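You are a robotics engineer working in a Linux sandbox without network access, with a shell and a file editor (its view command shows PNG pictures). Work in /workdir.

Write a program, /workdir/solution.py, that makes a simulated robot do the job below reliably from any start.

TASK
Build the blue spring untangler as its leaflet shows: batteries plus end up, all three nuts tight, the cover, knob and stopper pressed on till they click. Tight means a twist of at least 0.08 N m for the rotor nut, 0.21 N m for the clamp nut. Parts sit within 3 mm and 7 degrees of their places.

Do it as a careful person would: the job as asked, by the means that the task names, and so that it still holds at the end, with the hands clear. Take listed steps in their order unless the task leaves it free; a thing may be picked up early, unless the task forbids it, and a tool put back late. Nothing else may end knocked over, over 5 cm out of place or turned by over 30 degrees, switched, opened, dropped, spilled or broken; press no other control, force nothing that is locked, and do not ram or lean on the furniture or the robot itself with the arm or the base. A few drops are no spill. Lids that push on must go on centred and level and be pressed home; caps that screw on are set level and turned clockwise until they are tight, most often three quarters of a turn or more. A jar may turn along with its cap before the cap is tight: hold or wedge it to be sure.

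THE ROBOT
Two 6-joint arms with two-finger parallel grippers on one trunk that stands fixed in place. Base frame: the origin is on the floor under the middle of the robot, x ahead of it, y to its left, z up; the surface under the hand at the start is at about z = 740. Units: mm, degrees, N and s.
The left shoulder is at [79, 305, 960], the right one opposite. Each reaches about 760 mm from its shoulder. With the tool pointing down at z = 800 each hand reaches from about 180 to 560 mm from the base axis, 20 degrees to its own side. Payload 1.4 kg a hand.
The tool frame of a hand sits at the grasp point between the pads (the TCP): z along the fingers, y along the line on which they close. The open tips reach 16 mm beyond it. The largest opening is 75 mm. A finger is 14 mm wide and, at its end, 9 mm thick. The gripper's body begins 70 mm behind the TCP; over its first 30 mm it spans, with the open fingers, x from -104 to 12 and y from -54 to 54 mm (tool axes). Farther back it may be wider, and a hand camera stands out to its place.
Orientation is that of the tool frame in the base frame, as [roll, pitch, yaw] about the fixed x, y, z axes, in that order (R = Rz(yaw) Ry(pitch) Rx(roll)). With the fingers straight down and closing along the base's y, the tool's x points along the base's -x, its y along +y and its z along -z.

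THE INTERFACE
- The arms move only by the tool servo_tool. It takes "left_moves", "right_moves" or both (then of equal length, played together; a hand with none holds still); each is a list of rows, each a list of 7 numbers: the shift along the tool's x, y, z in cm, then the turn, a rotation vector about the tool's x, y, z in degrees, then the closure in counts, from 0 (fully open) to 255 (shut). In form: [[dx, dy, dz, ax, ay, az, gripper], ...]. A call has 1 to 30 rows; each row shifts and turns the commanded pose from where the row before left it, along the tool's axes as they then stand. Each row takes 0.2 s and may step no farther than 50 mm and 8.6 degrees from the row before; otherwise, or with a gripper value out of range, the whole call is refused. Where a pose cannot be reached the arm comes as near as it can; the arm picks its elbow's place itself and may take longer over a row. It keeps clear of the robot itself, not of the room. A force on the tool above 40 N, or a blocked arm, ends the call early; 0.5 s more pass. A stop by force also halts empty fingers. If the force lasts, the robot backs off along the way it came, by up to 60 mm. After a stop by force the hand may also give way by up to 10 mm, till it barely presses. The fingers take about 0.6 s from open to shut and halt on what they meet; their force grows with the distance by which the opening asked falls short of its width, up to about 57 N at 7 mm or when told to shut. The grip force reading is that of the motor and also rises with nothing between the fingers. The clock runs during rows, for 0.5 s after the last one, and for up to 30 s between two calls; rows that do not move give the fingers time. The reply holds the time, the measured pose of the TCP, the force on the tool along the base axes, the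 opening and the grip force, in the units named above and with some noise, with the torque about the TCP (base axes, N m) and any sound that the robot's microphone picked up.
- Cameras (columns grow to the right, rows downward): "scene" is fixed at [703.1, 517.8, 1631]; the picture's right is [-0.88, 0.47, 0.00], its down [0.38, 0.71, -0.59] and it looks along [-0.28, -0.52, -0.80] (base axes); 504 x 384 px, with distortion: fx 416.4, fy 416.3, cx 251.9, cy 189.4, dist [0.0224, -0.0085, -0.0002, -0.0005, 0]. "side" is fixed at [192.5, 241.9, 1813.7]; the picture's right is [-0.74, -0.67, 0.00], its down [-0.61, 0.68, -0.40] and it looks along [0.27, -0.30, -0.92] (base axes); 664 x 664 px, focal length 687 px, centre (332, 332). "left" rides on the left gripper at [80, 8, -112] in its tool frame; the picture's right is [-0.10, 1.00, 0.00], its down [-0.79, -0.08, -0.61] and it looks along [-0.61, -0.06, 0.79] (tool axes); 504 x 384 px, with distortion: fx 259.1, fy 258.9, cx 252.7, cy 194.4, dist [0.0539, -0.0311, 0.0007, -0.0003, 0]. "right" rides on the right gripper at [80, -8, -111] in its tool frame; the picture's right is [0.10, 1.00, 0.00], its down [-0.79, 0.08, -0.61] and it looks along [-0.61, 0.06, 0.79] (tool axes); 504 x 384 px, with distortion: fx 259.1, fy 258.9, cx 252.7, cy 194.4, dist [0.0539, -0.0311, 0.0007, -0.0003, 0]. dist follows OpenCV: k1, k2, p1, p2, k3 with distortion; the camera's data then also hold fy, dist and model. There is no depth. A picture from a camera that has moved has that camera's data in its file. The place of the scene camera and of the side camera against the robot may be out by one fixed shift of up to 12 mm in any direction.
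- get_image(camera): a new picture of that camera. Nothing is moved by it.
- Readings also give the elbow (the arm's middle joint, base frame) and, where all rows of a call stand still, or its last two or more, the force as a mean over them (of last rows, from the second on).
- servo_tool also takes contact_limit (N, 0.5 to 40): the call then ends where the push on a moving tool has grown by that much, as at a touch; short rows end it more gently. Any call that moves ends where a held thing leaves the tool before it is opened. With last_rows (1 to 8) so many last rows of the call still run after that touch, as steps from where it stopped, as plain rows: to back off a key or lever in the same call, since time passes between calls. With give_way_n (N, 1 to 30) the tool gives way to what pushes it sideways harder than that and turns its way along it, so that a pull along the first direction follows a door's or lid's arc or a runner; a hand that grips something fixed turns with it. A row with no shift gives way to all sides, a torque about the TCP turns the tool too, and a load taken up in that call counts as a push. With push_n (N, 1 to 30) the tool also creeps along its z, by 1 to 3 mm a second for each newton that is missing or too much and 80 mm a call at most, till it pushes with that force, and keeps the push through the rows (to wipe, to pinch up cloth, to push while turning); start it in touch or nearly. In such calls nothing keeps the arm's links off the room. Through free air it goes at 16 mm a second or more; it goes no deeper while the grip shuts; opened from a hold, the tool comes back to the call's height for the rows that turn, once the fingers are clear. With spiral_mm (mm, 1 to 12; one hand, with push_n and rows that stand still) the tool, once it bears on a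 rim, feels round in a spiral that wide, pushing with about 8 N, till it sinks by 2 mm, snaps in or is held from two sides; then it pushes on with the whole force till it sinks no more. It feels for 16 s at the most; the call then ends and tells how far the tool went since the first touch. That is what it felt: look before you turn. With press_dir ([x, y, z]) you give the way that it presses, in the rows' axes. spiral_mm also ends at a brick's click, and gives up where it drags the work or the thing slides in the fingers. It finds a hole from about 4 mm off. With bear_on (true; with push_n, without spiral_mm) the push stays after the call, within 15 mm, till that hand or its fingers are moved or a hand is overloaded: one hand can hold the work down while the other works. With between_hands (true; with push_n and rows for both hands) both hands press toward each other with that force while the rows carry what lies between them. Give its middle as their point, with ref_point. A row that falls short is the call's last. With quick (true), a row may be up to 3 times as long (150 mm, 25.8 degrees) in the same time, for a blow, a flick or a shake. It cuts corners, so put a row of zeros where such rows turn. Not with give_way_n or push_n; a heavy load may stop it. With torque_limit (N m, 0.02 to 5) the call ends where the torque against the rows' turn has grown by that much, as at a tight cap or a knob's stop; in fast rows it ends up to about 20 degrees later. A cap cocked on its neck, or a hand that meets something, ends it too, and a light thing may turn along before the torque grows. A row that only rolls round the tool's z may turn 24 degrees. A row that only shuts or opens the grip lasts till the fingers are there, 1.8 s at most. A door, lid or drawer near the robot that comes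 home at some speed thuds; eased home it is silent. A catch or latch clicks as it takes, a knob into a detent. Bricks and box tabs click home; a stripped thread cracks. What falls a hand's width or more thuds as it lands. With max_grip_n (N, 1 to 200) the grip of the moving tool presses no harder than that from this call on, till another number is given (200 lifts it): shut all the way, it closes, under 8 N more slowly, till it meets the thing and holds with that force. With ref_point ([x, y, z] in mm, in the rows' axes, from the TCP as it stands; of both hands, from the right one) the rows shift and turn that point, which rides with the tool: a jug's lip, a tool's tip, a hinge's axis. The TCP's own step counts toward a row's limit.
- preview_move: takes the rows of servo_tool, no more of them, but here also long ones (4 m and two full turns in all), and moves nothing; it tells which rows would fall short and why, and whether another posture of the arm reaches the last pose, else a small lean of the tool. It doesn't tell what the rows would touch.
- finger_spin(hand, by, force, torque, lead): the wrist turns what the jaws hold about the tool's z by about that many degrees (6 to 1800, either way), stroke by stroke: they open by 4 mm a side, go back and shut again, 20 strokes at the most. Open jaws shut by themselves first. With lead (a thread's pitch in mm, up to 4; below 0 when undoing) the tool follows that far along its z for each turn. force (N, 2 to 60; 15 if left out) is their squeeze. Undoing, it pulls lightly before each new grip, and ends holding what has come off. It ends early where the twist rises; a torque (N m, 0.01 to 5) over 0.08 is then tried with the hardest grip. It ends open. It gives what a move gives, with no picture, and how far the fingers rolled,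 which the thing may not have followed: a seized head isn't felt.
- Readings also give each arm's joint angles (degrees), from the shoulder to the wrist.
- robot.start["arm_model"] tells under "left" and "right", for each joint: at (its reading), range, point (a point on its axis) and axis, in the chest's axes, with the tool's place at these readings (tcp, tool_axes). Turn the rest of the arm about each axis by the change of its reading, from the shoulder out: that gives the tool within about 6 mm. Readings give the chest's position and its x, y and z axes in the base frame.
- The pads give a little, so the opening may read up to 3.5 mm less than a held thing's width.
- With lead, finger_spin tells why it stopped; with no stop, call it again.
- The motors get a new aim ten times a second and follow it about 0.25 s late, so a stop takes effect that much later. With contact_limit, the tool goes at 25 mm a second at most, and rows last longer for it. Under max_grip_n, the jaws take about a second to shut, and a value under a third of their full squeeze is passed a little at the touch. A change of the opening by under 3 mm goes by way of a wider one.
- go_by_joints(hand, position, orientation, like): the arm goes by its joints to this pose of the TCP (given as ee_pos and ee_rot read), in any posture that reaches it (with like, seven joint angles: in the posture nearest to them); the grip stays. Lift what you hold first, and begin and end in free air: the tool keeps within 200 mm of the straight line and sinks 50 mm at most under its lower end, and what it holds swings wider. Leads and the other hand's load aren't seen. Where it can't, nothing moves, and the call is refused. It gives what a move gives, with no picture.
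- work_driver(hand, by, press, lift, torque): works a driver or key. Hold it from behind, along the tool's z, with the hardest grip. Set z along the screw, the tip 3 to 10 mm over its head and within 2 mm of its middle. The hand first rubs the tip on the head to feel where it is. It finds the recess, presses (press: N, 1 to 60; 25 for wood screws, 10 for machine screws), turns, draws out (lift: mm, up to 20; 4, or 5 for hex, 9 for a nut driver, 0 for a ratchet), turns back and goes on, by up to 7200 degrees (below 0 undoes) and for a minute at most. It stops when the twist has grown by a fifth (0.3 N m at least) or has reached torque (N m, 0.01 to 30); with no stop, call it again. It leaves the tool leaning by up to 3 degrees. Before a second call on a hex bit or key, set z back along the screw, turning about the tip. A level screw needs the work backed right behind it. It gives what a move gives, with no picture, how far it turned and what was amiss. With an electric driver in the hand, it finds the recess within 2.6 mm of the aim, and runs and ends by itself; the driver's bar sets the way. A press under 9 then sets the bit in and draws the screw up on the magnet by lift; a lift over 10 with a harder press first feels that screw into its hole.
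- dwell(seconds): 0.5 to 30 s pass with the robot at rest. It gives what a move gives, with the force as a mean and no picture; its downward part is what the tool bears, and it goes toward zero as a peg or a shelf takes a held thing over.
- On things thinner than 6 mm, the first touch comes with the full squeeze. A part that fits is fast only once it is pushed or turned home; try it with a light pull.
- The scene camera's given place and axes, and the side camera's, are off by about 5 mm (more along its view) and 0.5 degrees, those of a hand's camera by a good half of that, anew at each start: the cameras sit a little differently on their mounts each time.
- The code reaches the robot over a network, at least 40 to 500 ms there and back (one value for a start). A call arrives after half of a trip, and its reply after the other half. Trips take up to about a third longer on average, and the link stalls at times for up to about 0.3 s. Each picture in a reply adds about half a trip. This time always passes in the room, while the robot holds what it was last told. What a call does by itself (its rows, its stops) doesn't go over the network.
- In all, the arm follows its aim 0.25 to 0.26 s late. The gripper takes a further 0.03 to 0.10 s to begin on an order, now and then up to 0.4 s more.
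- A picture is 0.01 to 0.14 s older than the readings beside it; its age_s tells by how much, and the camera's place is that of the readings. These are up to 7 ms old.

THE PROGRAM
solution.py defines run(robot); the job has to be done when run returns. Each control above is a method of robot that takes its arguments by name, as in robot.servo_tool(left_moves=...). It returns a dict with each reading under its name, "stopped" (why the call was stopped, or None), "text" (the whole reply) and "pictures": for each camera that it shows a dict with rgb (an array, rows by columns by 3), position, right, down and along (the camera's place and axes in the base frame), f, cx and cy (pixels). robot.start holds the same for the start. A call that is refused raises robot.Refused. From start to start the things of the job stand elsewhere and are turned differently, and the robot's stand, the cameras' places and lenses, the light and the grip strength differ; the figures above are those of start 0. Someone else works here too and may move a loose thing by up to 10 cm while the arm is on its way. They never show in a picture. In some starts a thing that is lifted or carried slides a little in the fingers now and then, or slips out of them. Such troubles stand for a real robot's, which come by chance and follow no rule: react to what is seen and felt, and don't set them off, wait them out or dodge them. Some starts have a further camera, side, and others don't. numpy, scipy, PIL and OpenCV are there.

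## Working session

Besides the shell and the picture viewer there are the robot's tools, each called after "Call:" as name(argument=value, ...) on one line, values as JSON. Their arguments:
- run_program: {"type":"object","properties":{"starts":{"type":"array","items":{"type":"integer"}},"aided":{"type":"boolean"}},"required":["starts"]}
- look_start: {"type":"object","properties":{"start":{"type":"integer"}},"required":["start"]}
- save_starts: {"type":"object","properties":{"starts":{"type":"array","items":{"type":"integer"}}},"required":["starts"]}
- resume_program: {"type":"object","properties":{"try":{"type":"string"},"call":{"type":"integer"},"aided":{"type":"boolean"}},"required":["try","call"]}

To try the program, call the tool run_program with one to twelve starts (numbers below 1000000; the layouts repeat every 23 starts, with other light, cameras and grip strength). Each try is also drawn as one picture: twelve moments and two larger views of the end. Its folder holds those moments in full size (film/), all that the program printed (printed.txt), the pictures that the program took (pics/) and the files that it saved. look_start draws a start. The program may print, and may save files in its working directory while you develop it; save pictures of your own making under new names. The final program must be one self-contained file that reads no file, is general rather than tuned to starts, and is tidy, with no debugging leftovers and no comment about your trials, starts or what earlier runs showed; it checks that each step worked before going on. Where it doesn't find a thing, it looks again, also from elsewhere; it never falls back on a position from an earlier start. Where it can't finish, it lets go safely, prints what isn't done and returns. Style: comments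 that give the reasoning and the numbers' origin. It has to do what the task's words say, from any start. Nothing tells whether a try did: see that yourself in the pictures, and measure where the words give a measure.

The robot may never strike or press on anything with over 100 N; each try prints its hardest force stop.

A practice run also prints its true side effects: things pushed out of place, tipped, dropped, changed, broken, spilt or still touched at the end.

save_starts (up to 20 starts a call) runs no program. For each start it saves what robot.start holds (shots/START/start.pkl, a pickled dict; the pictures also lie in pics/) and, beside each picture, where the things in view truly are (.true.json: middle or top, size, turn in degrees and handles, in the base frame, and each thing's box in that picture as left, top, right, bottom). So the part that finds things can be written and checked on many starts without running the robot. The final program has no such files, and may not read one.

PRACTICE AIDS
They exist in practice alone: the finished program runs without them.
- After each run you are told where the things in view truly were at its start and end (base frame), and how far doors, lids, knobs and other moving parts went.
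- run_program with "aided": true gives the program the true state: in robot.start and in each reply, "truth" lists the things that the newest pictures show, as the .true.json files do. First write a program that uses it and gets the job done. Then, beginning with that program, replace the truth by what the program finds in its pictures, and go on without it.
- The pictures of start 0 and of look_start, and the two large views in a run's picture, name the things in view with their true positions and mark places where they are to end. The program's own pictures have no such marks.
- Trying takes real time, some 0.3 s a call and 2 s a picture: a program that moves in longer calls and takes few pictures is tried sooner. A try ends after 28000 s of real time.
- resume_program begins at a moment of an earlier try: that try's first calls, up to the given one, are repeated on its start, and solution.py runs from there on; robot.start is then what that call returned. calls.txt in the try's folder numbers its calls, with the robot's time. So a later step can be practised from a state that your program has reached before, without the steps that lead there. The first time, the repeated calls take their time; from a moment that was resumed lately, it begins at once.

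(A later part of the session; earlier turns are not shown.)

```bash
cd /workdir && cat src/6_workshop.py
```

```text
# ---------------------------------------------------------------- looking and getting about

MARGIN = 30.0  # kept in free air, where an arm trails its aim and sags by up to a centimetre


def union(meshes):
    return sum(meshes[1:], meshes[0])


class Workshop(Bench):
    """The bench with the two arms: pictures that correct the belief, and ways through the air.

    focus is the part that the belief follows; holder is the arm that has it, if any. fallen lists the kinds of
    which one has been dropped: only such a part is ever taken to lie upside down.
    """

    LEVEL = pose([[0, 0, 1], [1, 0, 0], [0, 1, 0]], 0)  # a hand's camera hangs upside down

    def __init__(self, robot):
        belief = Belief('base', 'part', *[(hand, what) for hand in ('left', 'right') for what in ('offsets', 'mount', 'play')])
        super().__init__(belief, [Arm(robot, belief, hand) for hand in ('left', 'right')])
        self.robot, self.focus, self.holder, self.offset = robot, None, None, np.eye(4)
        self.surveyed, self.base_seen, self.in_sight, self.fallen = False, False, False, []

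    def other(self, arm):
        return self.arms[arm is self.arms[0]]

    def attend(self, part, mm, degrees):
        """Follow a part that rests somewhere, known this well along and about the base's axes."""
        middle = shift(*part.middle())
        self.focus, self.holder, self.offset = part, None, inv(middle) @ part.T
        turns = part.kind.fold or lean(part.T) % 170 > 10
        self.belief.reset('part', middle, spread(mm, degrees * np.array([1, 1, 1 if turns else 0.01])))

    def anchor(self, q=None):
        return (self.holder.tool(q) if self.holder else self.belief['base']) @ self.belief['part'] @ self.offset

    def placed(self):
        """The pose of the part in focus in the base's frame, brought up to date."""
        self.focus.T = inv(self.belief.base()) @ self.anchor().T
        return self.focus.T

    def built(self):
        return union([BASE] + [part.kind.mesh.at(part.T) for part in self.parts if part.fitted and part is not self.focus])

    def loose(self, *without):
        if self.focus:
            self.placed()
        return [part.kind.mesh.at(self.world(part.T)) for part in self.parts
                if part not in without and (not part.fitted or part is self.focus)]

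    def observe(self, view, mesh, anchor, others, least=0.5):
        """Fit a mesh, whose pose anchor() estimates, among the other meshes; learn from the fit if it is good."""
        def predict():
            return view.arm.camera(view.q).inv() @ anchor()

        expected, scene = predict().T, Scene(union(others).at(inv(view.arm.camera(view.q).T)))
        doubt = self.belief.doubt(predict()) + spread(0.25, 0.15)
        corners = mesh.V[::1 + len(mesh.V) // 12]
        moved = [view.pixel(move(expected @ twist(x), corners)) for x in np.vstack([np.zeros(6), np.linalg.cholesky(doubt).T])]
        pixels = np.median(norm(norm(np.array(moved[1:]) - moved[0]).T))
        starts = [expected]
        if pixels > 4:
            reach = int(min(3 * pixels, 80))
            starts += [best_shift(view, mesh, Rz(roll) @ expected, reach, scene) for roll in ((-4, 0, 4) if pixels > 12 else (0,))]
        sigmas = (4, 3, 2, 1.5, 1, 0.7) if pixels > 4 else (3, 2, 1.2, 0.7) if pixels > 1.8 else (2, 1.4, 1, 0.7)
        step = 3.0 if len(mesh.V) > 600 else 2.0
        fit = max((Fit(view, mesh, expected, doubt, scene, start, sigmas, step) for start in starts), key=lambda fit: fit.proof)
        fit.good = fit.share >= least and fit.count >= 20
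        if fit.good:
            self.belief.learn(predict, fit, doubt)
            view.T = view.arm.camera(view.q).T
        return fit

    def see_base(self, view):
        """Where the base does not fit, it may have slid; that is believed only if it then fits much better."""
        def observe(least):
            return self.observe(view, self.built(), lambda: self.belief['base'], others, least)

        before, others = self.belief.base(), self.loose() + [arm.mesh() for arm in self.arms]
        fit = observe(0.45 if self.surveyed else 0.5)
        if self.surveyed and not fit.good and fit.count > 200:
            known = self.belief.P.copy()
            self.belief.blur('base', spread((6, 6, 0), (0, 0, 3)))
            fit = observe(max(fit.share + 0.12, 0.5))
            self.belief.P = self.belief.P if fit.good else known
        if self.surveyed:
            self.rebase(before)
        return fit

    def see_focus(self, view, least=0.55):
        others = self.loose(self.focus) + [self.built().at(self.belief.base())] + [arm.mesh() for arm in self.arms]
        fit = self.observe(view, self.focus.kind.mesh, self.anchor, others, least)
        self.placed()
        return fit

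    def see_fingers(self, view):
        arm = view.arm
        return self.observe(view, fingers(arm.width), arm.tool, [PALM.at(arm.tool().T)])

    def look(self, arm, least=0.55):
        """A picture of the part in focus; whether that was where it should be, or had only slid in the fingers."""
        view = arm.view()
        self.base_seen = self.see_base(view).good
        fit = self.see_focus(view, least)
        if self.holder and fit.count >= 20 and fit.proof < 0.55:
            self.belief.blur('part', spread((4, 0.2, 4), (0.5, 6, 0.5)))
            fit = self.see_focus(view)
        self.in_sight = fit.count >= 20
        return fit.good

    def cargo(self, arm, q):
        """Points of the arm at the reading q, with what it holds."""
        if arm is not self.holder:
            return arm.points(q)
        return np.vstack([arm.points(q), move(self.anchor(q).T, self.focus.kind.points[::4])])

    def clearance(self, arm, *postures):
        """A function of the arm's reading: its distance from the room, and from the other arm in those postures.

        The other arm counts 35 mm larger, since the robot keeps a distance of its own. While a part is missing,
        it might stand anywhere.
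        """
        floor = TABLE + max((kind.height for kind in self.missing()), default=0)
        room = cKDTree(self.obstacles(self.focus if self.holder else None))
        mates = [cKDTree(self.cargo(self.other(arm), q)) for q in postures if np.isfinite(q).all()]

        def gap(q):
            P = self.cargo(arm, q)
            return min([P[:, 2].min() - floor, room.query(P, distance_upper_bound=70)[0].min()]
                       + [mate.query(P, distance_upper_bound=105)[0].min() - 35 for mate in mates])

        return gap

    def way_up(self, arm, q, margin=MARGIN):
        """Readings from q straight up until the hand is that far from all things, or else to where it is farthest."""
        gap, T = self.clearance(arm), arm.tool(q).T
        way, gaps = [q], [gap(q)]
        for higher in arm.joints(np.array([up(z) @ T for z in range(10, 200, 10)])):
            if gaps[-1] >= margin or np.isinf(strain(higher)):
                break
            way.append(higher)
            gaps.append(gap(higher))
        return way[:1 + np.argmax(gaps + 0.3 * np.arange(len(gaps)))]

    def route(self, arm, start, goal, margin, tries=0):
        """Postures through which to go, as low as keeps the margin, and the share of the margin that they keep.

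        Where an end has less room than that, the way need only gain room as it leaves it. If no plain way
        will do, the corners of the best are shaken at random, so many times.
        """
        def raised(q, level):
            while forward(arm.side, q)[2, 3] < level and q[1] > -40:
                q = np.minimum(q + [0, -2, 0, 2, 0, 0], np.maximum(HIGHEST - 5, q))
            return q

        def better(best, via):
            corners, kept = [start, *via, goal], 1
            for a, b in zip(corners, corners[1:]):
                for q in np.linspace(a, b, 2 + int((np.abs(b - a) / [1.5, 1.5, 2.5, 4, 4, 8]).max()))[1:]:
                    kept = min(kept, gap(q) / min(margin, *(at_ends + 2 * np.abs(q - ends).max(1))))
                    if kept <= best[0]:
                        return best
            return kept, via

        gap, ends, best = self.clearance(arm, self.other(arm).q), np.array([start, goal]), (-np.inf, [])
        at_ends, rng = np.array([np.clip(gap(q), 3, margin) * 0.9 for q in ends]), np.random.default_rng(0)
        tucked = [np.array([q[0], -5, 105, 55, q[4] / 2, q[5]]) for q in ends]
        for middle in ([], tucked):
            for level in (0, 830, 880, 930, 980, 1040):
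                best = best if best[0] >= 1 else better(best, [raised(start, level), *middle, raised(goal, level)])
        for _ in range(tries):
            if best[0] < 0.9:
                via = best[1] + rng.normal(0, 9, (len(best[1]), 6)) * (rng.random((len(best[1]), 1)) < 0.5)
                best = better(best, list(via)) if np.isfinite(strain(via)).all() else best
        return best[0], [q for before, q in zip([start] + best[1], best[1]) if min(norm(q - before), norm(q - goal)) > 0.1]

    def travel(self, arm, goal, then=None, margin=MARGIN, within=None):
        """Go to the reading goal, first straight up out of any tight place, and with a pause at each corner.

        The other arm makes room if it is in the way, there or at the reading then.
        """
        if not np.isfinite(goal).all():
            raise Setback('out of reach')
        mate, out = self.other(arm), self.way_up(arm, arm.q, margin)
        near = cKDTree(mate.points())
        crowded = min(near.query(self.cargo(arm, q))[0].min() for q in (goal, goal if then is None else then)) < 60
        kept, via = (0, []) if crowded else self.route(arm, out[-1], goal, margin)
        if kept < 0.9:
            if mate is not self.holder:
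                self.park(mate)
            kept, via = self.route(arm, out[-1], goal, margin, 300)
        if kept < 0.6:
            self.failed.append(arm.tool(goal if then is None else then).T)
            raise Setback('no free way')
        way = arm.shaken([q + arm.sag for q in out], [0] + [1.4] * len(out))[1:]
        way += [q for corner in out[1:][-1:] + via for q in (corner, corner)]
        pace = 0.75 if arm is self.holder else 1.0
        if within:
            arm.settle(goal, within, way, pace)
        else:
            arm.send(way + [goal, goal], pace)

    def come_over(self, arm, T, height=RISE):
        """Go to at least this height over the tool pose T, and higher until there is room all round; returns how high."""
        if not np.isfinite(arm.joints(up(height) @ T)).all():
            raise Setback('out of reach')
        way = self.way_up(arm, arm.joints(up(height) @ T))
        self.travel(arm, way[-1], arm.joints(T), within=4)
        return height + 10 * (len(way) - 1)

    def withdraw(self, arm):
        """Straight up, until there is room all round, or as far as the arm reaches."""
        way = arm.joints(np.array([up(z) @ arm.tool().T for z in np.linspace(0, RISE, 9)]))
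        way = [arm.q] + list(way[np.isfinite(way).all(1)][1:])
        way += self.way_up(arm, way[-1])[1:]
        arm.settle(way[-1], 5, arm.shaken(way[1:], [1.4] * (len(way) - 2)))

    @staticmethod
    def parking(arm):
        return np.array([45 * arm.side, -10, 100, 60, 0, 0])

    def park(self, arm):
        goal = self.parking(arm)
        if np.abs(arm.q - goal).max() > 5:
            out = self.way_up(arm, arm.q)
            via = out[-1:] + self.route(arm, out[-1], goal, MARGIN, 300)[1]
            arm.send(arm.shaken(out, [1.4] * len(out))[1:] + [q for corner in via for q in (corner, corner)] + [goal])

    def vantage(self, arm, points, elevations, distances, unlike=(), postures=(), margin=MARGIN, worst=np.inf):
        """The cost and the reading of the best place from which to see the points (world).

        It should look along none of the directions unlike, and keep clear of the other arm in those postures.
        The points are put 22 degrees off the camera's axis, in the middle of what the fingers leave free.
        """
        target = points.mean(0)
        azimuth, elevation, distance, roll = (x.ravel() for x in np.meshgrid(
            bearing(target - shoulder(arm.side)) + np.arange(-120, 121, 15), elevations, distances, (-45, -20, 0, 20, 45)))
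        sight = Rz(azimuth) @ Ry(elevation)
        cameras = sight @ self.LEVEL @ Rz(roll) @ Rx(-22)
        cameras[:, :3, 3] = target - distance[:, None] * sight[:, :3, 0]
        tools = cameras @ inv(arm.lens)
        q = arm.joints(tools)
        cost = strain(q) + (distance / 120) ** 2 + np.abs(elevation - elevations[0]) / 15 + self.wariness(tools)
        cost += np.nan_to_num(np.abs(q - arm.q)).sum(1) / 200
        for direction in unlike:
            cost += 5 * (sight[:, :3, 0] @ unit(direction)) ** 4
        for x in postures:
            cost[cKDTree(self.cargo(self.other(arm), x)).query(tools[:, :3, 3])[0] < margin + 50] = np.inf
        gap, best = self.clearance(arm, *postures), (worst, None)
        things = union([self.built().at(self.belief.base())] + self.loose(self.focus) + [self.other(arm).mesh(x) for x in postures[:1]])
        for k in np.argsort(cost)[:250]:
            if cost[k] >= best[0]:
                break
            room = gap(q[k])
            if room >= margin:
                P = move(inv(cameras[k]), points)
                hidden = np.mean((1 - Scene(things.at(inv(cameras[k]))).cast(P)[1]) * P[:, 2] > 3)
                total = cost[k] + 8 * hidden + max(1 - (room - margin) / 15, 0)
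                best = (total, q[k]) if total < best[0] else best
        return best

    def spot_base(self, picture):
        """The base's pose from a fixed camera, or None: the largest patches of its blue, then the shape's edges."""
        view, fits = View(picture), []
        hue, saturation, _ = cv2.split(cv2.cvtColor(view.rgb, cv2.COLOR_RGB2HSV))
        blue = cv2.morphologyEx(((hue > 95) & (hue < 112) & (saturation > 70)).astype(np.uint8), cv2.MORPH_OPEN, np.ones((5, 5)))
        _, _, stats, centres = cv2.connectedComponentsWithStats(blue)
        mesh = self.built()
        for k in 1 + np.argsort(-stats[1:, 4])[:2]:
            for yaw in (0, -10, 10, -20, 20, -30, 30):
                middle = view.on_plane(centres[k], TABLE + 30)[0]
                T = inv(view.T) @ shift(*middle[:2], TABLE) @ Rz(yaw) @ shift(33, -28, 0)
                fits.append(Fit(view, mesh, T, spread((30, 30, 5), (0.5, 0.5, 8)), None,
                                best_shift(view, mesh, T, 12), (2, 1.2, 1, 0.7), 2.0))
        fit = max(fits, key=lambda fit: fit.proof, default=None)
        if fit and fit.share > 0.52:
            T = view.T @ fit.T
            return shift(*T[:2, 3], TABLE) @ Rz(bearing(T[:, 0]))
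        return None

    def find_base(self):
        """To within 15 mm, which is how well the fixed cameras' places are known; if need be with the arms drawn back."""
        pictures = self.robot.start['pictures']
        T = self.spot_base(pictures['scene'])
        for arm in self.arms if T is None else ():
            arm.send([np.array([arm.q[0], -10, 100, 60, 0, 0]), self.parking(arm)])
        for camera in ('scene', 'side'):
            if T is None and camera in pictures:
                T = self.spot_base(self.robot.get_image(camera=camera)['pictures'][camera])
        if T is None:
            raise Hopeless('the base is not to be seen')
        self.belief.reset('base', T, spread((15, 15, 0), (0, 0, 2)))

    def calibrate(self, arm, prepare):
        """Pictures of the base from several sides, and of the fingers at several openings, tell the arm's errors.

        Until the first of them the hand may be 40 mm off, so it keeps well away.
        """
        points, sights, good = move(self.belief.base(), BASE.points(40)), [], []
        for opening, elevations in zip((75, 20, 48, 75, 30, 75, 60), ((55,), (35,), (60,), (40,)) * 2):
            margin = MARGIN if good else 65
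            arm.opening = opening
            q = self.vantage(arm, points, elevations + (45,), (270, 330, 400), sights, margin=margin)[1]
            self.travel(arm, q, margin=margin)
            view = arm.view()
            self.see_fingers(view)
            good += [prepare(view)] if self.see_base(view).good else []
            sights.append(points.mean(0) - view.T[:3, 3])
            if len(good) == 4:
                return good[1:]
        raise Setback(f'the {arm.hand} camera does not make out the base')
```

```bash
cd /workdir && cat src/7_finding.py
```

```text
# ---------------------------------------------------------------- finding the parts

def ramp(x, none, full):
    return np.clip((x - none) / (full - none), 0, 1)


def colours(rgb, grey, table):
    """How well each pixel fits each of the kit's colours, from 0 to 1; the masks show grey fingers and the table.

    Logarithms of red and blue over green don't change with the light. Hues and least strengths are those
    measured on the parts; wood has hue -45 and strength 0.3. Where the table shines it is as grey as a part,
    so a grey part must also stand out from the table round it.
    """
    def split(picture):
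        log = np.log(picture + np.float32(10))
        return log[..., ::2] - log[..., 1:2], log.mean(2)

    bare = np.where(table[..., None], rgb, np.median(rgb[table], 0).astype(np.uint8))[::4, ::4]
    tint, light = split(cv2.GaussianBlur(rgb.astype(np.float32), (0, 0), 0.7))
    usual_tint, usual_light = split(cv2.resize(cv2.medianBlur(bare.copy(), 37), rgb.shape[1::-1]))
    light, odd, tint = light - usual_light, norm(tint - usual_tint), tint - np.median(tint[grey], 0)
    hue, strength = np.degrees(np.arctan2(tint[..., 1], tint[..., 0])), norm(tint)
    paint = {name: ramp(np.abs(wrap(hue - middle)), 1.6 * wide, wide) * ramp(strength, 0.6 * least, least)
             for name, middle, wide, least in (('red', -6, 17, 0.6), ('green', -142, 25, 0.4), ('yellow', -74, 13, 0.7),
                                               ('purple', 63, 25, 0.35), ('wood', -48, 25, 0.18))}
    steel = ramp(strength, 0.3, 0.2) * ramp(tint[..., 0] - tint[..., 1], 0.3, 0.15) * ramp(np.hypot(light / 0.35, odd / 0.17), 0.5, 1)
    return dict(paint, steel=steel, dark=steel * ramp(light, 0.3, 0), light=steel * ramp(light, -0.2, 0.2))


def headings(kind, rest, step):
    """The turns about the vertical that give a part in this rest another look."""
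    if lean(rest) % 170 > 10:
        return range(0, 180 if kind is PEG else 360, step)
    return range(0, 360 // kind.fold, step) if kind.fold else [0]


class Finder(Workshop):
    """Finds parts by their colour and outline in one picture, and proves them by their edges in several.

    A part seen clearly scores over 0.7 and one in poor light over 0.55; shadows, sheen and parts taken for
    other parts mostly stay under 0.55. So a middling score counts only once no better has turned up.
    """

    GRID = np.dstack(np.meshgrid(np.arange(*AREA[:2], 2.0), np.arange(*AREA[2:], 2.0), [15.0]))
    SURE, LIKELY, WORTH_A_LOOK = 0.66, 0.53, 0.42

    def grid(self):
        return move(self.room, self.GRID)

    def prepare(self, view):
        """Give a picture what the finder needs: the camera's place in the base's frame, and the colours."""
        view.place, to_camera = inv(self.belief.base()) @ view.T, inv(view.T)
        view.hidden = view.outline(union([arm.mesh() for arm in self.arms] + [SLAB]).at(to_camera), 4)
        grey = view.outline(fingers(view.arm.width).at(to_camera @ view.arm.tool().T)) > 0
        P = move(inv(view.place), self.grid())
        view.grid = view.pixel(P)
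        view.near = (P[..., 2] > 50) & (norm(P) < 520) & view.free(view.grid.reshape(-1, 2)).reshape(P.shape[:2])
        table = np.zeros_like(view.hidden)
        table[tuple(view.grid[view.near].astype(int).T[::-1])] = 1
        table = cv2.dilate(table, np.ones((5, 5))) > view.outline(union([BASE, LEAFLET.at(self.leaflet)]).at(inv(view.place)))
        view.paint = colours(view.rgb, grey, table | (table.sum() < 100))
        return view

    def stage(self, views):
        """Note in each picture what is known to stand in it, and mark the pixels where that might pass for a part.

        The base's blue and the tray pass for none (0), the plate only for light ones (1), the rest for any (2).
        """
        meshes = [BASE, FURNITURE.at(self.room), LEAFLET.at(self.leaflet)] + [part.kind.mesh.at(part.T) for part in self.parts]
        marks = [2 * (BASE.tone < 1), 2 * (FURNITURE.V[FURNITURE.F, 0].max(1) > TRAY[1]), 2]
        marks += [2 - (part.kind is PLATE) for part in self.parts]
        scenery, marks = union(meshes), np.concatenate([np.full(len(mesh.F), mark) for mesh, mark in zip(meshes, marks)])
        for view in views:
            seen = scenery.at(inv(view.place))
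            view.scene, view.marks = Scene(seen), 2 * view.hidden + view.outline(seen, 2, marks)

    @staticmethod
    def unexplained(view, kind):
        """The paint of this kind's colour, where nothing that is known accounts for it."""
        return np.float32(np.where(view.marks > (kind.colour not in ('light', 'steel')), 0.15, view.paint[kind.colour]))

    def find_leaflet(self, views):
        """Its foot is where wood gives way to paper; it stands within 25 mm and 8 degrees of its usual place."""
        poses = np.array([LEAFLET_PLACE @ shift(x, 0, 0) @ Rz(yaw) for x in range(-26, 27, 2) for yaw in np.arange(-8, 8.1, 0.5)])
        along, wood, paper = np.arange(-240, 241, 4.0), 0, 0
        foot = np.outer(along, [0, 1, 0, 0]) + [0, 0, 0, 1]
        for view in views:
            before, on = (view.pixel(np.einsum('nij,kj->nki', inv(view.place) @ poses, foot + offset)[..., :3])
                          for offset in ([-3, 0, 0, 0], [1.2, 0, 3, 0]))
            seen = sample(view.paint['wood'], before) * view.free(on.reshape(-1, 2)).reshape(len(poses), -1).all(0)
            wood, paper = wood + seen, paper + seen * sample(view.paint['light'], on)
        k = np.argmax(paper[:, np.abs(along) < 185].sum(1))
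        y = max(range(-20, 21, 2), key=lambda y: (paper - 0.4 * wood)[k, np.abs(along - y) < 214].sum() - abs(y) / 100)
        self.leaflet = poses[k] @ shift(0, y, 0)

    def patches(self, view, kind):
        """Unexplained patches of the kind's colour and about its size: how promising each is, and its cell of the grid."""
        flat, size = sample(self.unexplained(view, kind), view.grid), (kind.radius + kind.height / 2) / 6
        blob = (cv2.GaussianBlur(flat, (0, 0), size) - cv2.GaussianBlur(flat, (0, 0), 2.2 * size)) * view.near
        peaks = np.argwhere((blob > 0.12) & (blob == cv2.dilate(blob, np.ones((int(3 * size) | 1,) * 2))))
        far = norm(self.GRID[tuple(peaks.T)] - move(inv(self.room), view.place[:3, 3]))
        return sorted(zip(blob[tuple(peaks.T)] - far / 1500, map(tuple, peaks)))[-4:]

    @staticmethod
    def match(view, paint, kind, rest, pixel, floor):
        """How well the outline of a part that lies so fits the paint near this pixel, and its pose where it does best."""
        def lying(pixel):
            ray = view.rays(pixel)[0] @ view.place[:3, :3].T
            at = view.place[:3, 3] + ray * (floor + move(rest, kind.middle)[2] - view.place[2, 3]) / min(ray[2], -0.1)
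            return shift(*at[:2], floor) @ rest

        mask = view.outline(kind.mesh.at(inv(view.place) @ lying(pixel)), values=2 - kind.painted(rest))
        u, v, w, h = cv2.boundingRect(mask)
        if min(w, h) < 3 or not (mask == 1).any():
            return 0, rest
        mask, reach = np.pad(mask[v:v + h, u:u + w], 3), 4 + max(w, h) // 3
        inside, ring = mask == 1, cv2.dilate(mask, np.ones((7, 7))) * (mask == 0) > 0
        window = cv2.getRectSubPix(paint, (w + 6 + 2 * reach, h + 6 + 2 * reach), (u + (w - 1) / 2, v + (h - 1) / 2))
        score = cv2.matchTemplate(window, np.float32(inside / inside.sum() - 0.8 * ring / ring.sum()), cv2.TM_CCORR)
        _, best, _, offset = cv2.minMaxLoc(score)
        return best, lying(pixel + offset - reach)

    @staticmethod
    def showing(view, part):
        """The share of the part's painted faces that is in sight, and how much of that has the right colour."""
        kind, T = part.kind, inv(view.place) @ part.T
        P = move(T, kind.middle + (kind.points[::1 + len(kind.points) // 80] - kind.middle) * 0.85)
        if P[:, 2].min() < 30 or norm(P[0]) > 520:
            return 0, 0
        face, far = Scene(kind.mesh.at(T)).cast(P)
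        painted = (face >= 0) & kind.painted(part.T)[face]
        clear = painted & view.free(view.pixel(P)) & (view.scene.cast(P)[1] > far - 0.01)
        return (clear.sum() / painted.sum(), sample(view.paint[kind.colour], view.pixel(P[clear])[None]).mean()) if clear.any() else (0, 0)

    def verify(self, kind, T, views, reach=0):
        """Move a part to where its edges fit all these views best; with reach (px), from farther off.

        Returns the evidence, which grows with the edges found and so tells like poses apart, the score, and the part.
        """
        belief, middle, seen = Belief('part', 'camera'), shift(*move(T, kind.middle)), []
        tilt = 5 if kind in self.fallen else 0.7
        belief.reset('part', middle, spread((5, 5, 4 if len(views) > 1 else 1), (tilt, tilt, 8)))

        def predict():
            return belief['camera'].inv() @ belief['part'] @ (inv(middle) @ T)

        for view in views:
            belief.reset('camera', view.place, spread(1.5, 0.35))
            expected, doubt = predict().T, belief.doubt(predict())
            start = best_shift(view, kind.mesh, expected, reach, view.scene) if reach else None
            fit = Fit(view, kind.mesh, expected, doubt, view.scene, start, step=2.0)
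            seen.append((fit.proof * min(self.showing(view, Part(kind, view.place @ fit.T))[1] + 0.4, 1), fit.count))
            if fit.share > 0.5:
                belief.learn(predict, fit, doubt)
        score, count = np.array(seen).T
        # standing is by far the likeliest way to lie
        return ((score - 0.45 - 0.06 * (lean(T) > 10) - 0.06 * (lean(T) > 150)) @ count, score @ count ** 0.5 / (np.sum(count ** 0.5) + 1),
                Part(kind, belief.value['part'] @ inv(middle) @ T))

    def prove(self, kind, view, cell, views):
        """The score and the pose of a part of this kind at this cell of a view, by it and the three nearest other views."""
        def best(trials, count):
            return sorted(trials, key=lambda trial: -trial[0])[:count]

        paint, P = self.unexplained(view, kind), move(inv(view.place) @ self.room, self.GRID[cell])
        floor = max(move(view.place, P * min(view.scene.cast(P[None])[1][0], 2))[2], 0)
        matches = [max((self.match(view, paint, kind, Rz(yaw) @ rest, view.grid[cell], floor) for yaw in headings(kind, rest, 30)),
                       key=lambda match: match[0]) for rest in (kind.rests if kind in self.fallen else kind.usual)]
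        least = max(0.25, max(score for score, _ in matches) - 0.2)
        trials = [self.verify(kind, T, [view], 6) for score, T in matches if score > least and floor < HOUSING + 30]
        trials = [trial for trial in best(trials, 2) if trial[1] > 0.35]
        if not trials:
            return 0, None
        for _, _, part in list(trials):
            middle = shift(*part.middle())
            trials += [self.verify(kind, middle @ Rz(yaw) @ inv(middle) @ part.T, [view])
                       for yaw in headings(kind, part.T, 18 if lean(part.T) % 170 < 10 else 180)[1:]]
        part = best(trials, 1)[0][2]
        others = [other for other in sorted(views, key=lambda other: norm(other.place[:3, 3] - part.middle()))
                  if other is not view and self.showing(other, part)[0] > 0.7][:3]
        return best([self.verify(kind, part.T, [view] + others, 5) for _, _, part in best(trials, 4)], 1)[0][1:]

    def ground(self, part):
        """Set the part down exactly on what is under it, if it rests nearly so; whether it could be there at all."""
        kind, others = part.kind, [other for other in self.parts if other is not part]
        clouds = [self.HULL, move(self.room, self.STORES)] + [other.points() for other in others]
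        clouds = [P[norm(P[:, :2] - part.middle()[:2]) < 70] for P in clouds]
        rest = max(kind.rests, key=lambda rest: rest[2, :3] @ part.T[2, :3])
        turn = part.T[:3, :3] @ rest[:3, :3].T
        if lean(turn) < 4:
            low, footprint = part.points()[:, 2].min(), cKDTree(part.points()[:, :2])
            tops = [P[footprint.query(P[:, :2])[0] < 1.5, 2].max(initial=0) for P in clouds]
            floor = max([0] + [top for top in tops if top < low + 5])
            if floor > low - 6:
                part.T = shift(*part.middle()[:2], floor) @ Rz(bearing(turn[:, 0])) @ rest
        inner, P = move(part.T, kind.middle + (kind.points - kind.middle) * 0.7), np.vstack(clouds)
        apart = all(norm(other.middle() - part.middle()) > min(kind.radius, 12) for other in others)
        return apart and (not len(P) or np.mean(cKDTree(P).query(inner)[0] < 2) < 0.15)

    def find(self, fresh, views):
        """Add the missing parts that the fresh views show; returns the doubtful ones.

        The plate comes first, since others may stand on it, and then the most promising.
        """
        self.stage(views)
        patches = [(*patch, kind, view) for view in fresh for kind in self.missing() for patch in self.patches(view, kind)]
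        doubtful = []
        for _, cell, kind, view in sorted(patches, key=lambda patch: -patch[0] - (patch[2] is PLATE)):
            if kind in self.missing() and view.marks[tuple(view.grid[cell].astype(int)[::-1])] < 2:
                score, part = self.prove(kind, view, cell, views)
                if score > self.SURE and self.ground(part):
                    self.parts.append(part)
                    self.stage(views)
                elif score > self.WORTH_A_LOOK:
                    doubtful.append((score, part))
        for part in self.parts:
            if not part.fitted:
                self.ground(part)
        return doubtful

    def visit(self, points, elevations, distances, views):
        """A picture of these points (base's frame), from a side that the views don't show, by the arm better placed."""
        points, best = move(self.belief.base(), points), (np.inf, None, None)
        sights = [points.mean(0) - view.T[:3, 3] for view in views]
        for arm in sorted(self.arms, key=lambda arm: norm(points.mean(0) - shoulder(arm.side))):
            cost, q = self.vantage(arm, points, elevations, distances, [x for x in sights if norm(x) < 380], worst=best[0])
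            best = best if q is None else (cost, q, arm)
        _, q, arm = best
        if arm is None:
            raise Setback('there is no place to look from')
        arm.opening = 75
        self.travel(arm, q)
        view = arm.view()
        self.see_base(view)
        return self.prepare(view)

    def accept(self, doubtful, least):
        for score, part in sorted(doubtful, key=lambda trial: -trial[0]):
            if score > least and part.kind in self.missing() and self.ground(part):
                self.parts.append(part)

    def search(self, views, near=None):
        """Look about until no part is missing: closely at doubtful things, else where one is likeliest to be yet.

        That is where little has been seen, and near the place where one went missing. After a while, a part
        may also have been knocked over.
        """
        cells, fresh, doubtful, looked = self.grid()[2::5, 2::5].reshape(-1, 3), views, [], []
        hope = 1.0 * (cKDTree(move(inv(self.belief.base()), self.obstacles(parts=[]))).query(cells)[0] > 14) * (cells[:, 0] < 205)
        hope[(cells[:, 0] > self.leaflet[0, 3]) & (np.abs(cells[:, 1] - self.leaflet[1, 3]) < 200)] = 0
        if near is not None:
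            hope = 0.02 * hope + np.exp(-(norm(cells[:, :2] - near[:2]) / 90) ** 2)
        for turn in range(36):
            if turn == (16 if near is None else 4):
                self.fallen, fresh = self.fallen + self.missing(), views
            doubtful += self.find(fresh, views)
            self.accept(doubtful, max(self.SURE - 0.013 * turn, self.LIKELY))
            if not self.missing():
                return
            for view in fresh:
                P = move(inv(view.place), cells)
                seen = view.near[2::5, 2::5].ravel().copy()
                seen[seen] = view.scene.cast(P[seen])[1] > 0.98
                hope *= 1 - 0.85 * seen * ramp(norm(P), 520, 330)
            score, part = max(((score, part) for score, part in doubtful if part.kind in self.missing() and self.ground(part)
                               and sum(norm(part.middle() - point) < 20 for point in looked) < 2),
                              key=lambda trial: trial[0], default=(0, None))
            if part and (score > self.LIKELY or turn % 3 == 2):
                points, distances = part.points()[::12], (180, 230, 290)
            else:
                heap = cv2.GaussianBlur(hope.reshape(self.GRID[2::5, 2::5].shape[:2]), (0, 0), 4, borderType=cv2.BORDER_CONSTANT)
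                close = norm(cells - cells[np.argmax(heap)]) < 75
                points = cells[close][np.argsort(-hope[close])[:60:2]]
                distances, hope = (250, 310, 370), hope * np.where(close, 0.6, 1)
            looked.append(points.mean(0))
            try:
                fresh = [self.visit(points, (60, 45, 75), distances, views)]
            except Setback:
                fresh = []
            views = views[-13:] + fresh
        raise Hopeless('not to be found: ' + ', '.join(kind.name for kind in self.missing()))

    def inspect(self, part):
        """Find a loose part anew in close pictures from two sides, and any that these show to have left their places."""
        views = []
        for elevations in ((55, 40), (35, 50)):
            views.append(self.visit(part.points()[::12], elevations, (170, 220, 280, 340), views))
        self.stage(views)
        for other in list(self.parts):
            colour = [share for sight, share in (self.showing(view, other) for view in views) if sight > 0.8]
            if other is part or not other.fitted and colour and max(colour) < 0.15:
                self.parts.remove(other)
        self.stage(views)
        again = self.verify(part.kind, part.T, views, 6)[1:]
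        self.accept([trial for trial in self.find(views, views) + [again] if norm(trial[1].middle() - part.middle()) < 12],
                    self.LIKELY)
        if self.missing():
            self.search(views, part.middle())
        return min((other for other in self.parts if other.kind is part.kind and not other.fitted),
                   key=lambda other: norm(other.middle() - part.middle()))

    def survey(self):
        self.find_base()
        views = [view for arm in self.arms for view in self.calibrate(arm, self.prepare)]
        self.find_leaflet(views)
        self.search(views)
        self.surveyed = True
```

```bash
cd /workdir && cat dev/hooks.py dev/cfg.py dev/run1.py build.sh lg.sh ed.py; cat lib.py | head -80; ls runs | tail -30; df -h /workdir | tail -1
```

```text
# ================================================================ development only
import pickle, time, os, traceback, sys
np.set_printoptions(precision=1, suppress=True, linewidth=200)
LOG = open('log.txt', 'a', buffering=1)
STATE = dict(calls=0, pics=0, job=None, t=0, depth=0, truth={})
def log(*a): print(f"{STATE['calls']:4d} {STATE['t']:5.0f}s" + ' ' * STATE['depth'], *a, file=LOG)
_init = Setback.__init__
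def setback_init(self, *a): _init(self, *a); log('SETBACK', *a)
Setback.__init__ = setback_init
def six(x): return np.r_[x[:3], np.degrees(x[3:])]
def where(T): return f"{T[:3, 3]} lean {lean(T):.1f} yaw {bearing(T[:, 0]):.1f}"
class Spy:
    def __init__(s, robot): s.r, s.start, s.Refused = robot, robot.start, robot.Refused
    def __getattr__(s, name):
        def call(**k):
            try: r = getattr(s.r, name)(**k)
            except s.r.Refused as e:
                log('REFUSED', name, e); raise
            STATE['calls'] += 1; STATE['t'] = r.get('time_s', STATE['t']); STATE['pics'] += name == 'get_image'
            if name == 'get_image': STATE['seen'] = r.get('truth')
            keys = set(k for k in r)
            extra = [l for l in r['text'].split('\n') if l.split(':')[0] not in keys and l.strip() and name != 'get_image']
            if extra or r.get('stopped'): log('  text:', r.get('stopped'), extra)
            if STATE['t'] > STATE.get('limit', 1e9): raise TimeoutError('time limit')
            for k2 in r:
                if k2 not in s.start and 'mean' not in k2 and 'stops so far' not in k2 and k2 not in ('truth', 'taken') and 'allow' not in k2: log('  key:', k2, r[k2])
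            return r
        return call
def overlay(view, mesh, T, others, name, k=3):
    uv = view.pixel(move(T, mesh.V)); lo = np.clip(uv.min(0) - 25, 0, view.size - 30).astype(int); hi = np.clip(uv.max(0) + 25, lo + 30, view.size).astype(int)
    k = int(np.clip(520 // (hi - lo).max(), 1, 5))
    im = cv2.resize((255 * (view.rgb[lo[1]:hi[1], lo[0]:hi[0]] / 255.) ** .7).astype('uint8'), None, fx=k, fy=k, interpolation=cv2.INTER_CUBIC)[..., ::-1].copy()
    e = Edges(view, mesh, T, others, 2.5)
    for (u, v), o in zip(view.pixel(move(T, e.P)) - lo, e.sign == 0): cv2.circle(im, (int(((u + .5) * k - .5) * 16), int(((v + .5) * k - .5) * 16)), 11, (0, 255, 0) if o else (0, 0, 255), -1, cv2.LINE_AA, 4)
    os.makedirs('fits', exist_ok=True); cv2.imwrite(f'fits/{name}.jpg', im[::-1, ::-1], [cv2.IMWRITE_JPEG_QUALITY, 92])
_observe = Workshop.observe
def observe(self, view, mesh, anchor, others, *a, **k):
    before = (view.arm.camera(view.q).inv() @ anchor()); sd = six(np.sqrt(np.diag(self.belief.doubt(before)))); scene = Scene(union(others).at(inv(view.arm.camera(view.q).T)))
    fit = _observe(self, view, mesh, anchor, others, *a, **k)
    name = 'base' if len(mesh.V) > 600 else 'fingers' if mesh.tone[0] < 0 else 'part'
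    if fit.count:
        log(f"  {view.arm.hand[0]} {name} {'ok ' if fit.good else 'BAD'} sh {fit.share:.2f} pr {fit.proof:.2f} n {fit.count} d {norm(fit.T[:3, 3]):.0f} dx {six(untwist(inv(before.T) @ fit.T))} sd {sd}" + (f" -> {where(self.placed())}" + told(self, self.focus) if name == 'part' else ''))
        if name == 'part' or not fit.good or STATE['pics'] < 10: overlay(view, mesh, fit.T, scene, f"{STATE['calls']:04d}_{name}")
    if name != 'fingers':
        with open('views.pkl', 'ab') as f: pickle.dump((STATE['calls'], STATE['pics'], view.arm.hand, name, fit.good, inv(self.belief.base()) @ view.T, self.focus and (self.focus.kind.name, self.focus.T, bool(self.holder)), view.arm.width, view.q), f)
    return fit
Workshop.observe = observe
def traced(cls, name, after=None):
    f = getattr(cls, name)
    def g(self, *a, **k):
        d = [x.kind.name if hasattr(x, 'kind') else x.hand if isinstance(x, Arm) else round(float(x), 1) if np.isscalar(x) and not isinstance(x, str) else '' for x in a]
        if not after: log(name, *d)
        STATE['depth'] += 1
        try: r = f(self, *a, **k)
        finally: STATE['depth'] -= 1
        if after: log(name, *d, after(self, r, *a))
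        return r
    setattr(cls, name, g)
def carry_text(c):
    if c is None: return 'NONE'
    T = c.start @ c.G; U = c.end @ c.G; f = lambda T: f"{bearing(-T[:3, 0]):.0f}/{math.degrees(math.asin(-T[2, 0])):.0f}"
    return f"{c.arm.hand} cost {c.cost:.0f} {f(T)}>{f(U)} open {c.opening:.0f}/{c.release:.0f} tcp {c.G[:3, 3]}"
for n in ('inspect', 'take', 'insert', 'align', 'press', 'let_go', 'watch', 'calibrate', 'screw', 'survey', 'recover', 'set_down', 'check', 'search', 'do', 'confirm', 'shift_aside', 'put_away', 'make_room', 'pull_base', 'finish'):
    if hasattr(Job, n): traced(Job, n)
traced(Job, 'plan', lambda s, r, *a: f"{r[0].kind.name} {carry_text(r[1])} final {r[2]} cpu {time.process_time():.0f}")
for n in ('bear',): traced(Job, n, lambda s, r, *a: f"{where(s.placed())} w {s.holder.width} F {s.holder.reply[s.holder.hand + '_wrist_force']}")
traced(Job, 'travel', lambda s, r, arm, q, *a: f"{q} miss {arm.miss(q):.1f}")
traced(Job, 'park', lambda *a: '')
traced(Job, 'hauling', lambda s, r, way: f"{way} {carry_text(r)}")
_pull = Arm.pull
def pull(s, way):
    send = s.send; start = s.tool().T
    def logged(*a, **k):
        send(*a, **k); log(f"  pull {(s.tool().T - start)[:3, 3]} F {s.reply[s.hand + '_wrist_force']} w {s.width}")
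    s.send = logged
    try: _pull(s, way)
    finally: del s.send
Arm.pull = pull
_shift_aside = Job.shift_aside
def shift_aside(s, part, carry): log('  aside', carry_text(carry), carry and (inv(s.belief.base()) @ carry.end)[:3, 3]); return _shift_aside(s, part, carry)
Job.shift_aside = shift_aside
_grip = Arm.grip
def grip(s, opening, squeeze=200, then=()):
    _grip(s, opening, squeeze, then)
    if not len(then): log(f"grip {opening:.0f} w {s.width} force {s.reply[s.hand + '_grasp_force']}")
Arm.grip = grip
_settle = Arm.settle
def settle(self, q, *a, **k):
    c = STATE['calls']; _settle(self, q, *a, **k); log(f"  settle calls {STATE['calls'] - c} miss {self.miss(q):.1f} sag {np.round(self.sag * 10)}")
Arm.settle = settle
KN = {'battery cell': CELL, 'beater peg': PEG, 'spacer ring': SPACER, 'beater rotor': ROTOR, 'untangler drum': DRUM, 'outlet chute': SLIDE, 'spring cup': BIN, 'drum plate': PLATE, 'feed hopper': HOPPER, 'battery cover': COVER, 'speed knob': DIAL, 'rotor nut': ROTOR_NUT, 'clamp nut': CLAMP_NUT}
KINDS_BY_NAME = {k.name: k for k in (*KN.values(), STOPPER, HANDLE)}
def true_pose(t):
    k = KN[t['name']]; R = Rz(t['yaw'] + (0 if k is CLAMP_NUT else 90))
    if t['tilt'] > 10: return shift(*t['centre'][:2], 740) @ R @ k.rests[1]
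    return shift(*t['centre'][:2], t['foot_top_z'][0]) @ R
def true_base(B): return shift(535.4 if B[0, 3] < 560 else 585.4, round((B[1, 3] - 54.5) / 50) * 50 + 54.5, 740)
def told(job, part):
    seen = [t for t in STATE.get('seen') or [] if KN.get(t['name']) is part.kind]
    if not seen: return ''
    TB = job.room @ inv(true_base(job.world(job.room))); t = min(seen, key=lambda t: norm(move(TB, t['centre']) - part.middle()))
    return f" | err {part.middle() - move(TB, t['centre'])} true tilt {t['tilt']} yaw {wrap(t['yaw'] + 90):.0f}"
_prepare = Finder.prepare
def prepare(self, v):
    with open('survey.pkl', 'ab') as f: pickle.dump((STATE['pics'], v.arm.hand, inv(self.belief.base()) @ v.T, v.arm.tool().T, v.T, self.belief.base()), f)
    return _prepare(self, v)
Finder.prepare = prepare
_prove = Finder.prove
def prove(self, *a):
    score, part = _prove(self, *a)
    if score > .42: log(f'  prove {part.kind.name} {score:.2f} {where(part.T)}' + told(self, part))
    return score, part
Finder.prove = prove
_enough = Wrench.enough
def enough(self, twists):
    ok = _enough(self, twists)
    if STATE.get('hard'): ok = len(twists) == 17 and ok
    if ok or len(twists) == 17: log('  twists', ok, *twists, 'grip', self.arm.reply[self.arm.hand + '_grasp_force'])
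    return ok
Wrench.enough = enough
traced(Wrench, 'measure', lambda s, r: f"height {s.height:.2f} base {bearing(s.shop.room[:, 0]):.1f}")
traced(Wrench, 'run_down'); traced(Wrench, 'tighten')
traced(Job, 'swing', lambda s, r, st: f"{r[0].hand} {r[3][0]}>{r[3][-1]} open {r[2]} tilt {-math.degrees(math.asin(r[1][2, 0])):.0f} cpu {time.process_time():.0f}")
def felt(self, arm, seat):
    r, h = arm.reply, arm.hand; lag = backward(arm.side, arm.aim) - arm.q; x = untwist(arm.aim @ inv(forward(arm.side, arm.q)))
    log(f"  felt w {arm.width} grip {r[h + '_grasp_force']} F {r[h + '_wrist_force']} tq {r[h + '_ft_torque']} lag {np.round(lag * 100).astype(int)} turn {math.degrees(x[5]):.2f} at {bearing(arm.tool().T[:, 1]) - 90:.1f} z {self.height(seat):.1f}")
Job.felt = felt
class Saver(pickle.Pickler):
    def persistent_id(s, o):
        if isinstance(o, Spy): return 'robot'
        if isinstance(o, Kind): return o.name
        if isinstance(o, type) and o.__name__ in globals() and globals()[o.__name__] is o and o.__module__ == Job.__module__: return 'class ' + o.__name__
def save(job, tag):
    with open(f"state_{STATE['calls']:04d}_{tag}.pkl", 'wb') as f: Saver(f).dump((job, STATE['calls']))
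def load(path, robot):
    class Loader(pickle.Unpickler):
        def persistent_load(s, p): return robot if p == 'robot' else globals()[p[6:]] if p.startswith('class ') else KINDS_BY_NAME[p]
    job, STATE['calls'] = Loader(open(path, 'rb')).load(); return job

LIMIT, FAILS, RECHECK = 4300, 4, (122, 127, 136)

_persist = Job.persist
def persist(self, task, done, tries):
    def logged():
        try: task()
        except ValueError: log(traceback.format_exc()[-700:]); raise
    return _persist(self, logged, done, min(tries, FAILS + 2))
Job.persist = persist
_do = Job.do
def do(job, step):
    k = job.steps.index(step); save(job, step.kind.name.replace(' ', '_'))
    log('STEP', k, step.kind.name, f'cpu {time.process_time():.0f}')
    try:
        _do(job, step)
        if k == 14 and STATE['start'] in RECHECK: log('RECHECK'); step.tight = False; job.screw(step)
    except (Hopeless, Setback) as e:
        log('SKIPPED', repr(e)); print('SKIPPED', repr(e)); job.upset = True; STATE['skips'] = STATE.get('skips', 0) + 1
        if STATE['skips'] > 2 or 'found' in str(e): raise Hopeless('too many')
Job.do = do
_run = run
def run(robot):
    robot = Spy(robot); job = Job(robot); STATE['limit'] = LIMIT
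    STATE['start'] = int(os.getcwd().split('start')[-1].split('_')[0])
    try:
        try: job.build()
        except Hopeless as e: print('Giving up:', e)
        job.finish()
    except Exception as e:
        log(traceback.format_exc()[-900:]); print(repr(e))
    save(job, 'end')
    import resource
    print('cpu', round(time.process_time()), STATE['calls'], STATE['pics'], 'MB', resource.getrusage(0).ru_maxrss // 1024)
#!/bin/sh
# ./build.sh [dev files...]
cd /workdir; cat src/*.py "$@" > solution.py; python3 -c "import ast;ast.parse(open('solution.py').read())"
#!/bin/sh
# lg.sh run from to [extra grep -v]
awk -v a=$2 -v b=$3 '$1+0>=a && $1+0<=b && $2 ~ /s$/' runs/$1/log.txt | grep -v "base ok\|fingers ok\|stops so far\|~~~\|key: stopped\|text: stopped\|${4:-zzzz}" | sed -e 's/sd \[[^]]*\]//' -e 's/dx \[[^]]*\]//' -e 's/  */ /g' -e 's/; the commanded pose.*//' | cut -c1-160
def sub(path, old, new, count=1):
    import glob
    path=glob.glob(f'/workdir/src/{path}*')[0] if len(path)<3 else path
    s=open(path).read(); assert old in s, (path, old[:70]); open(path,'w').write(s.replace(old,new,count))
def between(path, a, b, new):
    import glob
    path=glob.glob(f'/workdir/src/{path}*')[0] if len(path)<3 else path
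    s=open(path).read(); i=s.index(a); j=s.index(b,i) if b else len(s); open(path,'w').write(s[:i]+new+s[j:])
import glob,json,pickle,sys
for f in sorted(glob.glob('/workdir/src/*.py')): exec(open(f).read())
np.set_printoptions(precision=1,suppress=True,linewidth=200)
def loads(path):
    out=[]
    with open(path,'rb') as f:
        while True:
            try: out.append(pickle.load(f))
            except EOFError: return out
def pictures(run):
    return sorted(glob.glob(f'/workdir/runs/{run}/pics/*.png'),key=lambda p:int(p.split('/')[-1].split('_')[0]))
def picture(path):
    d=json.load(open(path[:-4]+'.json')); d['rgb']=cv2.imread(path)[...,::-1].copy(); return d
def records(run):
    """per picture: dict(view with .place, call, hand, focus, width, q)"""
    P=[p for p in pictures(run) if not p.split('/')[-1].startswith('000')]; out={}
    for call,pic,hand,name,good,place,focus,width,q in loads(f'/workdir/runs/{run}/views.pkl'):
        out[pic]=dict(call=call,pic=pic,hand=hand,place=place,focus=focus,width=width,q=q,path=P[pic-1],good=good,name=name)
    return [out[k] for k in sorted(out)]
def viewof(r):
    v=View(picture(r['path'])); v.place=r['place']; v.T=up(740)@v.place; return v
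def lens(run,hand):
    d=picture(f'/workdir/runs/{run}/pics/000_{hand}.png'); return None
def crop(v,mesh,T,S=260,pad=8,others=None,both=True):
    uv=v.pixel(move(T,mesh.V));c=(uv.min(0)+uv.max(0))/2;r=np.ptp(uv,axis=0).max()/2+pad;k=S/2/r
    M=np.array([[-k,0,S/2+k*c[0]],[0,-k,S/2+k*c[1]]]);im=cv2.warpAffine((255*(v.rgb/255.)**.65).astype('uint8')[...,::-1].copy(),M,(S,S),flags=cv2.INTER_CUBIC);o=im.copy()
    e=Edges(v,mesh,T,others,1.5)
    for p,w in zip(v.pixel(move(T,e.P))@M[:,:2].T+M[:,2],e.sign): cv2.circle(o,tuple((p*16).astype(int)),12,(0,255,0) if w==0 else (0,0,255),-1,cv2.LINE_AA,4)
    return np.hstack([im,o]) if both else o
def sheet(ims,n):
    ims=ims+[ims[0]*0]*(-len(ims)%n);cv2.imwrite('/workdir/v/a.png',np.vstack([np.hstack(ims[i:i+n]) for i in range(0,len(ims),n)]))
LENS={'left':pose(np.c_[[-.10,1,0],[-.79,-.08,-.61],[-.61,-.06,.79]],[80,8,-112]),'right':pose(np.c_[[.10,1,0],[-.79,.08,-.61],[-.61,.06,.79]],[80,-8,-111])}
for h in LENS:
    u,_,w=np.linalg.svd(LENS[h][:3,:3]); LENS[h][:3,:3]=u@w
def state(path):
    class Loader(pickle.Unpickler):
        def persistent_load(s,p): return None if p=='robot' else globals()[p[6:]] if p.startswith('class ') else {k.name:k for k in globals().values() if isinstance(k,Kind)}[p]
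    return Loader(open(path,'rb')).load()[0]
def rebuilt(j,run,calls=None):
    """prepared views for these calls, with job j's base"""
    out=[]
    for r in records(run):
        if calls is None or r['call'] in calls:
            v=View(picture(r['path'])); v.T=j.belief.base()@r['place']; a=j.arms[r['hand']=='right']; a.q,a.width=r['q'],r['width']
            o=j.other(a); keep=o.q; o.q=j.parking(o)
            v.arm,v.q,v.call=a,r['q'],r['call']; out.append(j.prepare(v)); o.q=keep
    return out
016_start71
016_start73
016_start75
016_start76
016_start77
016_start78
016_start88
016_start89
017_start100
017_start102
017_start104
017_start105
017_start106
017_start109
017_start113
017_start92
017_start94
017_start98
017_start99
018_start116
018_start118
018_start120
018_start122
018_start125
018_start127
018_start128
018_start129
018_start132
018_start133
018_start136
/dev/vda        252G  3.3G   78G   4% /
```

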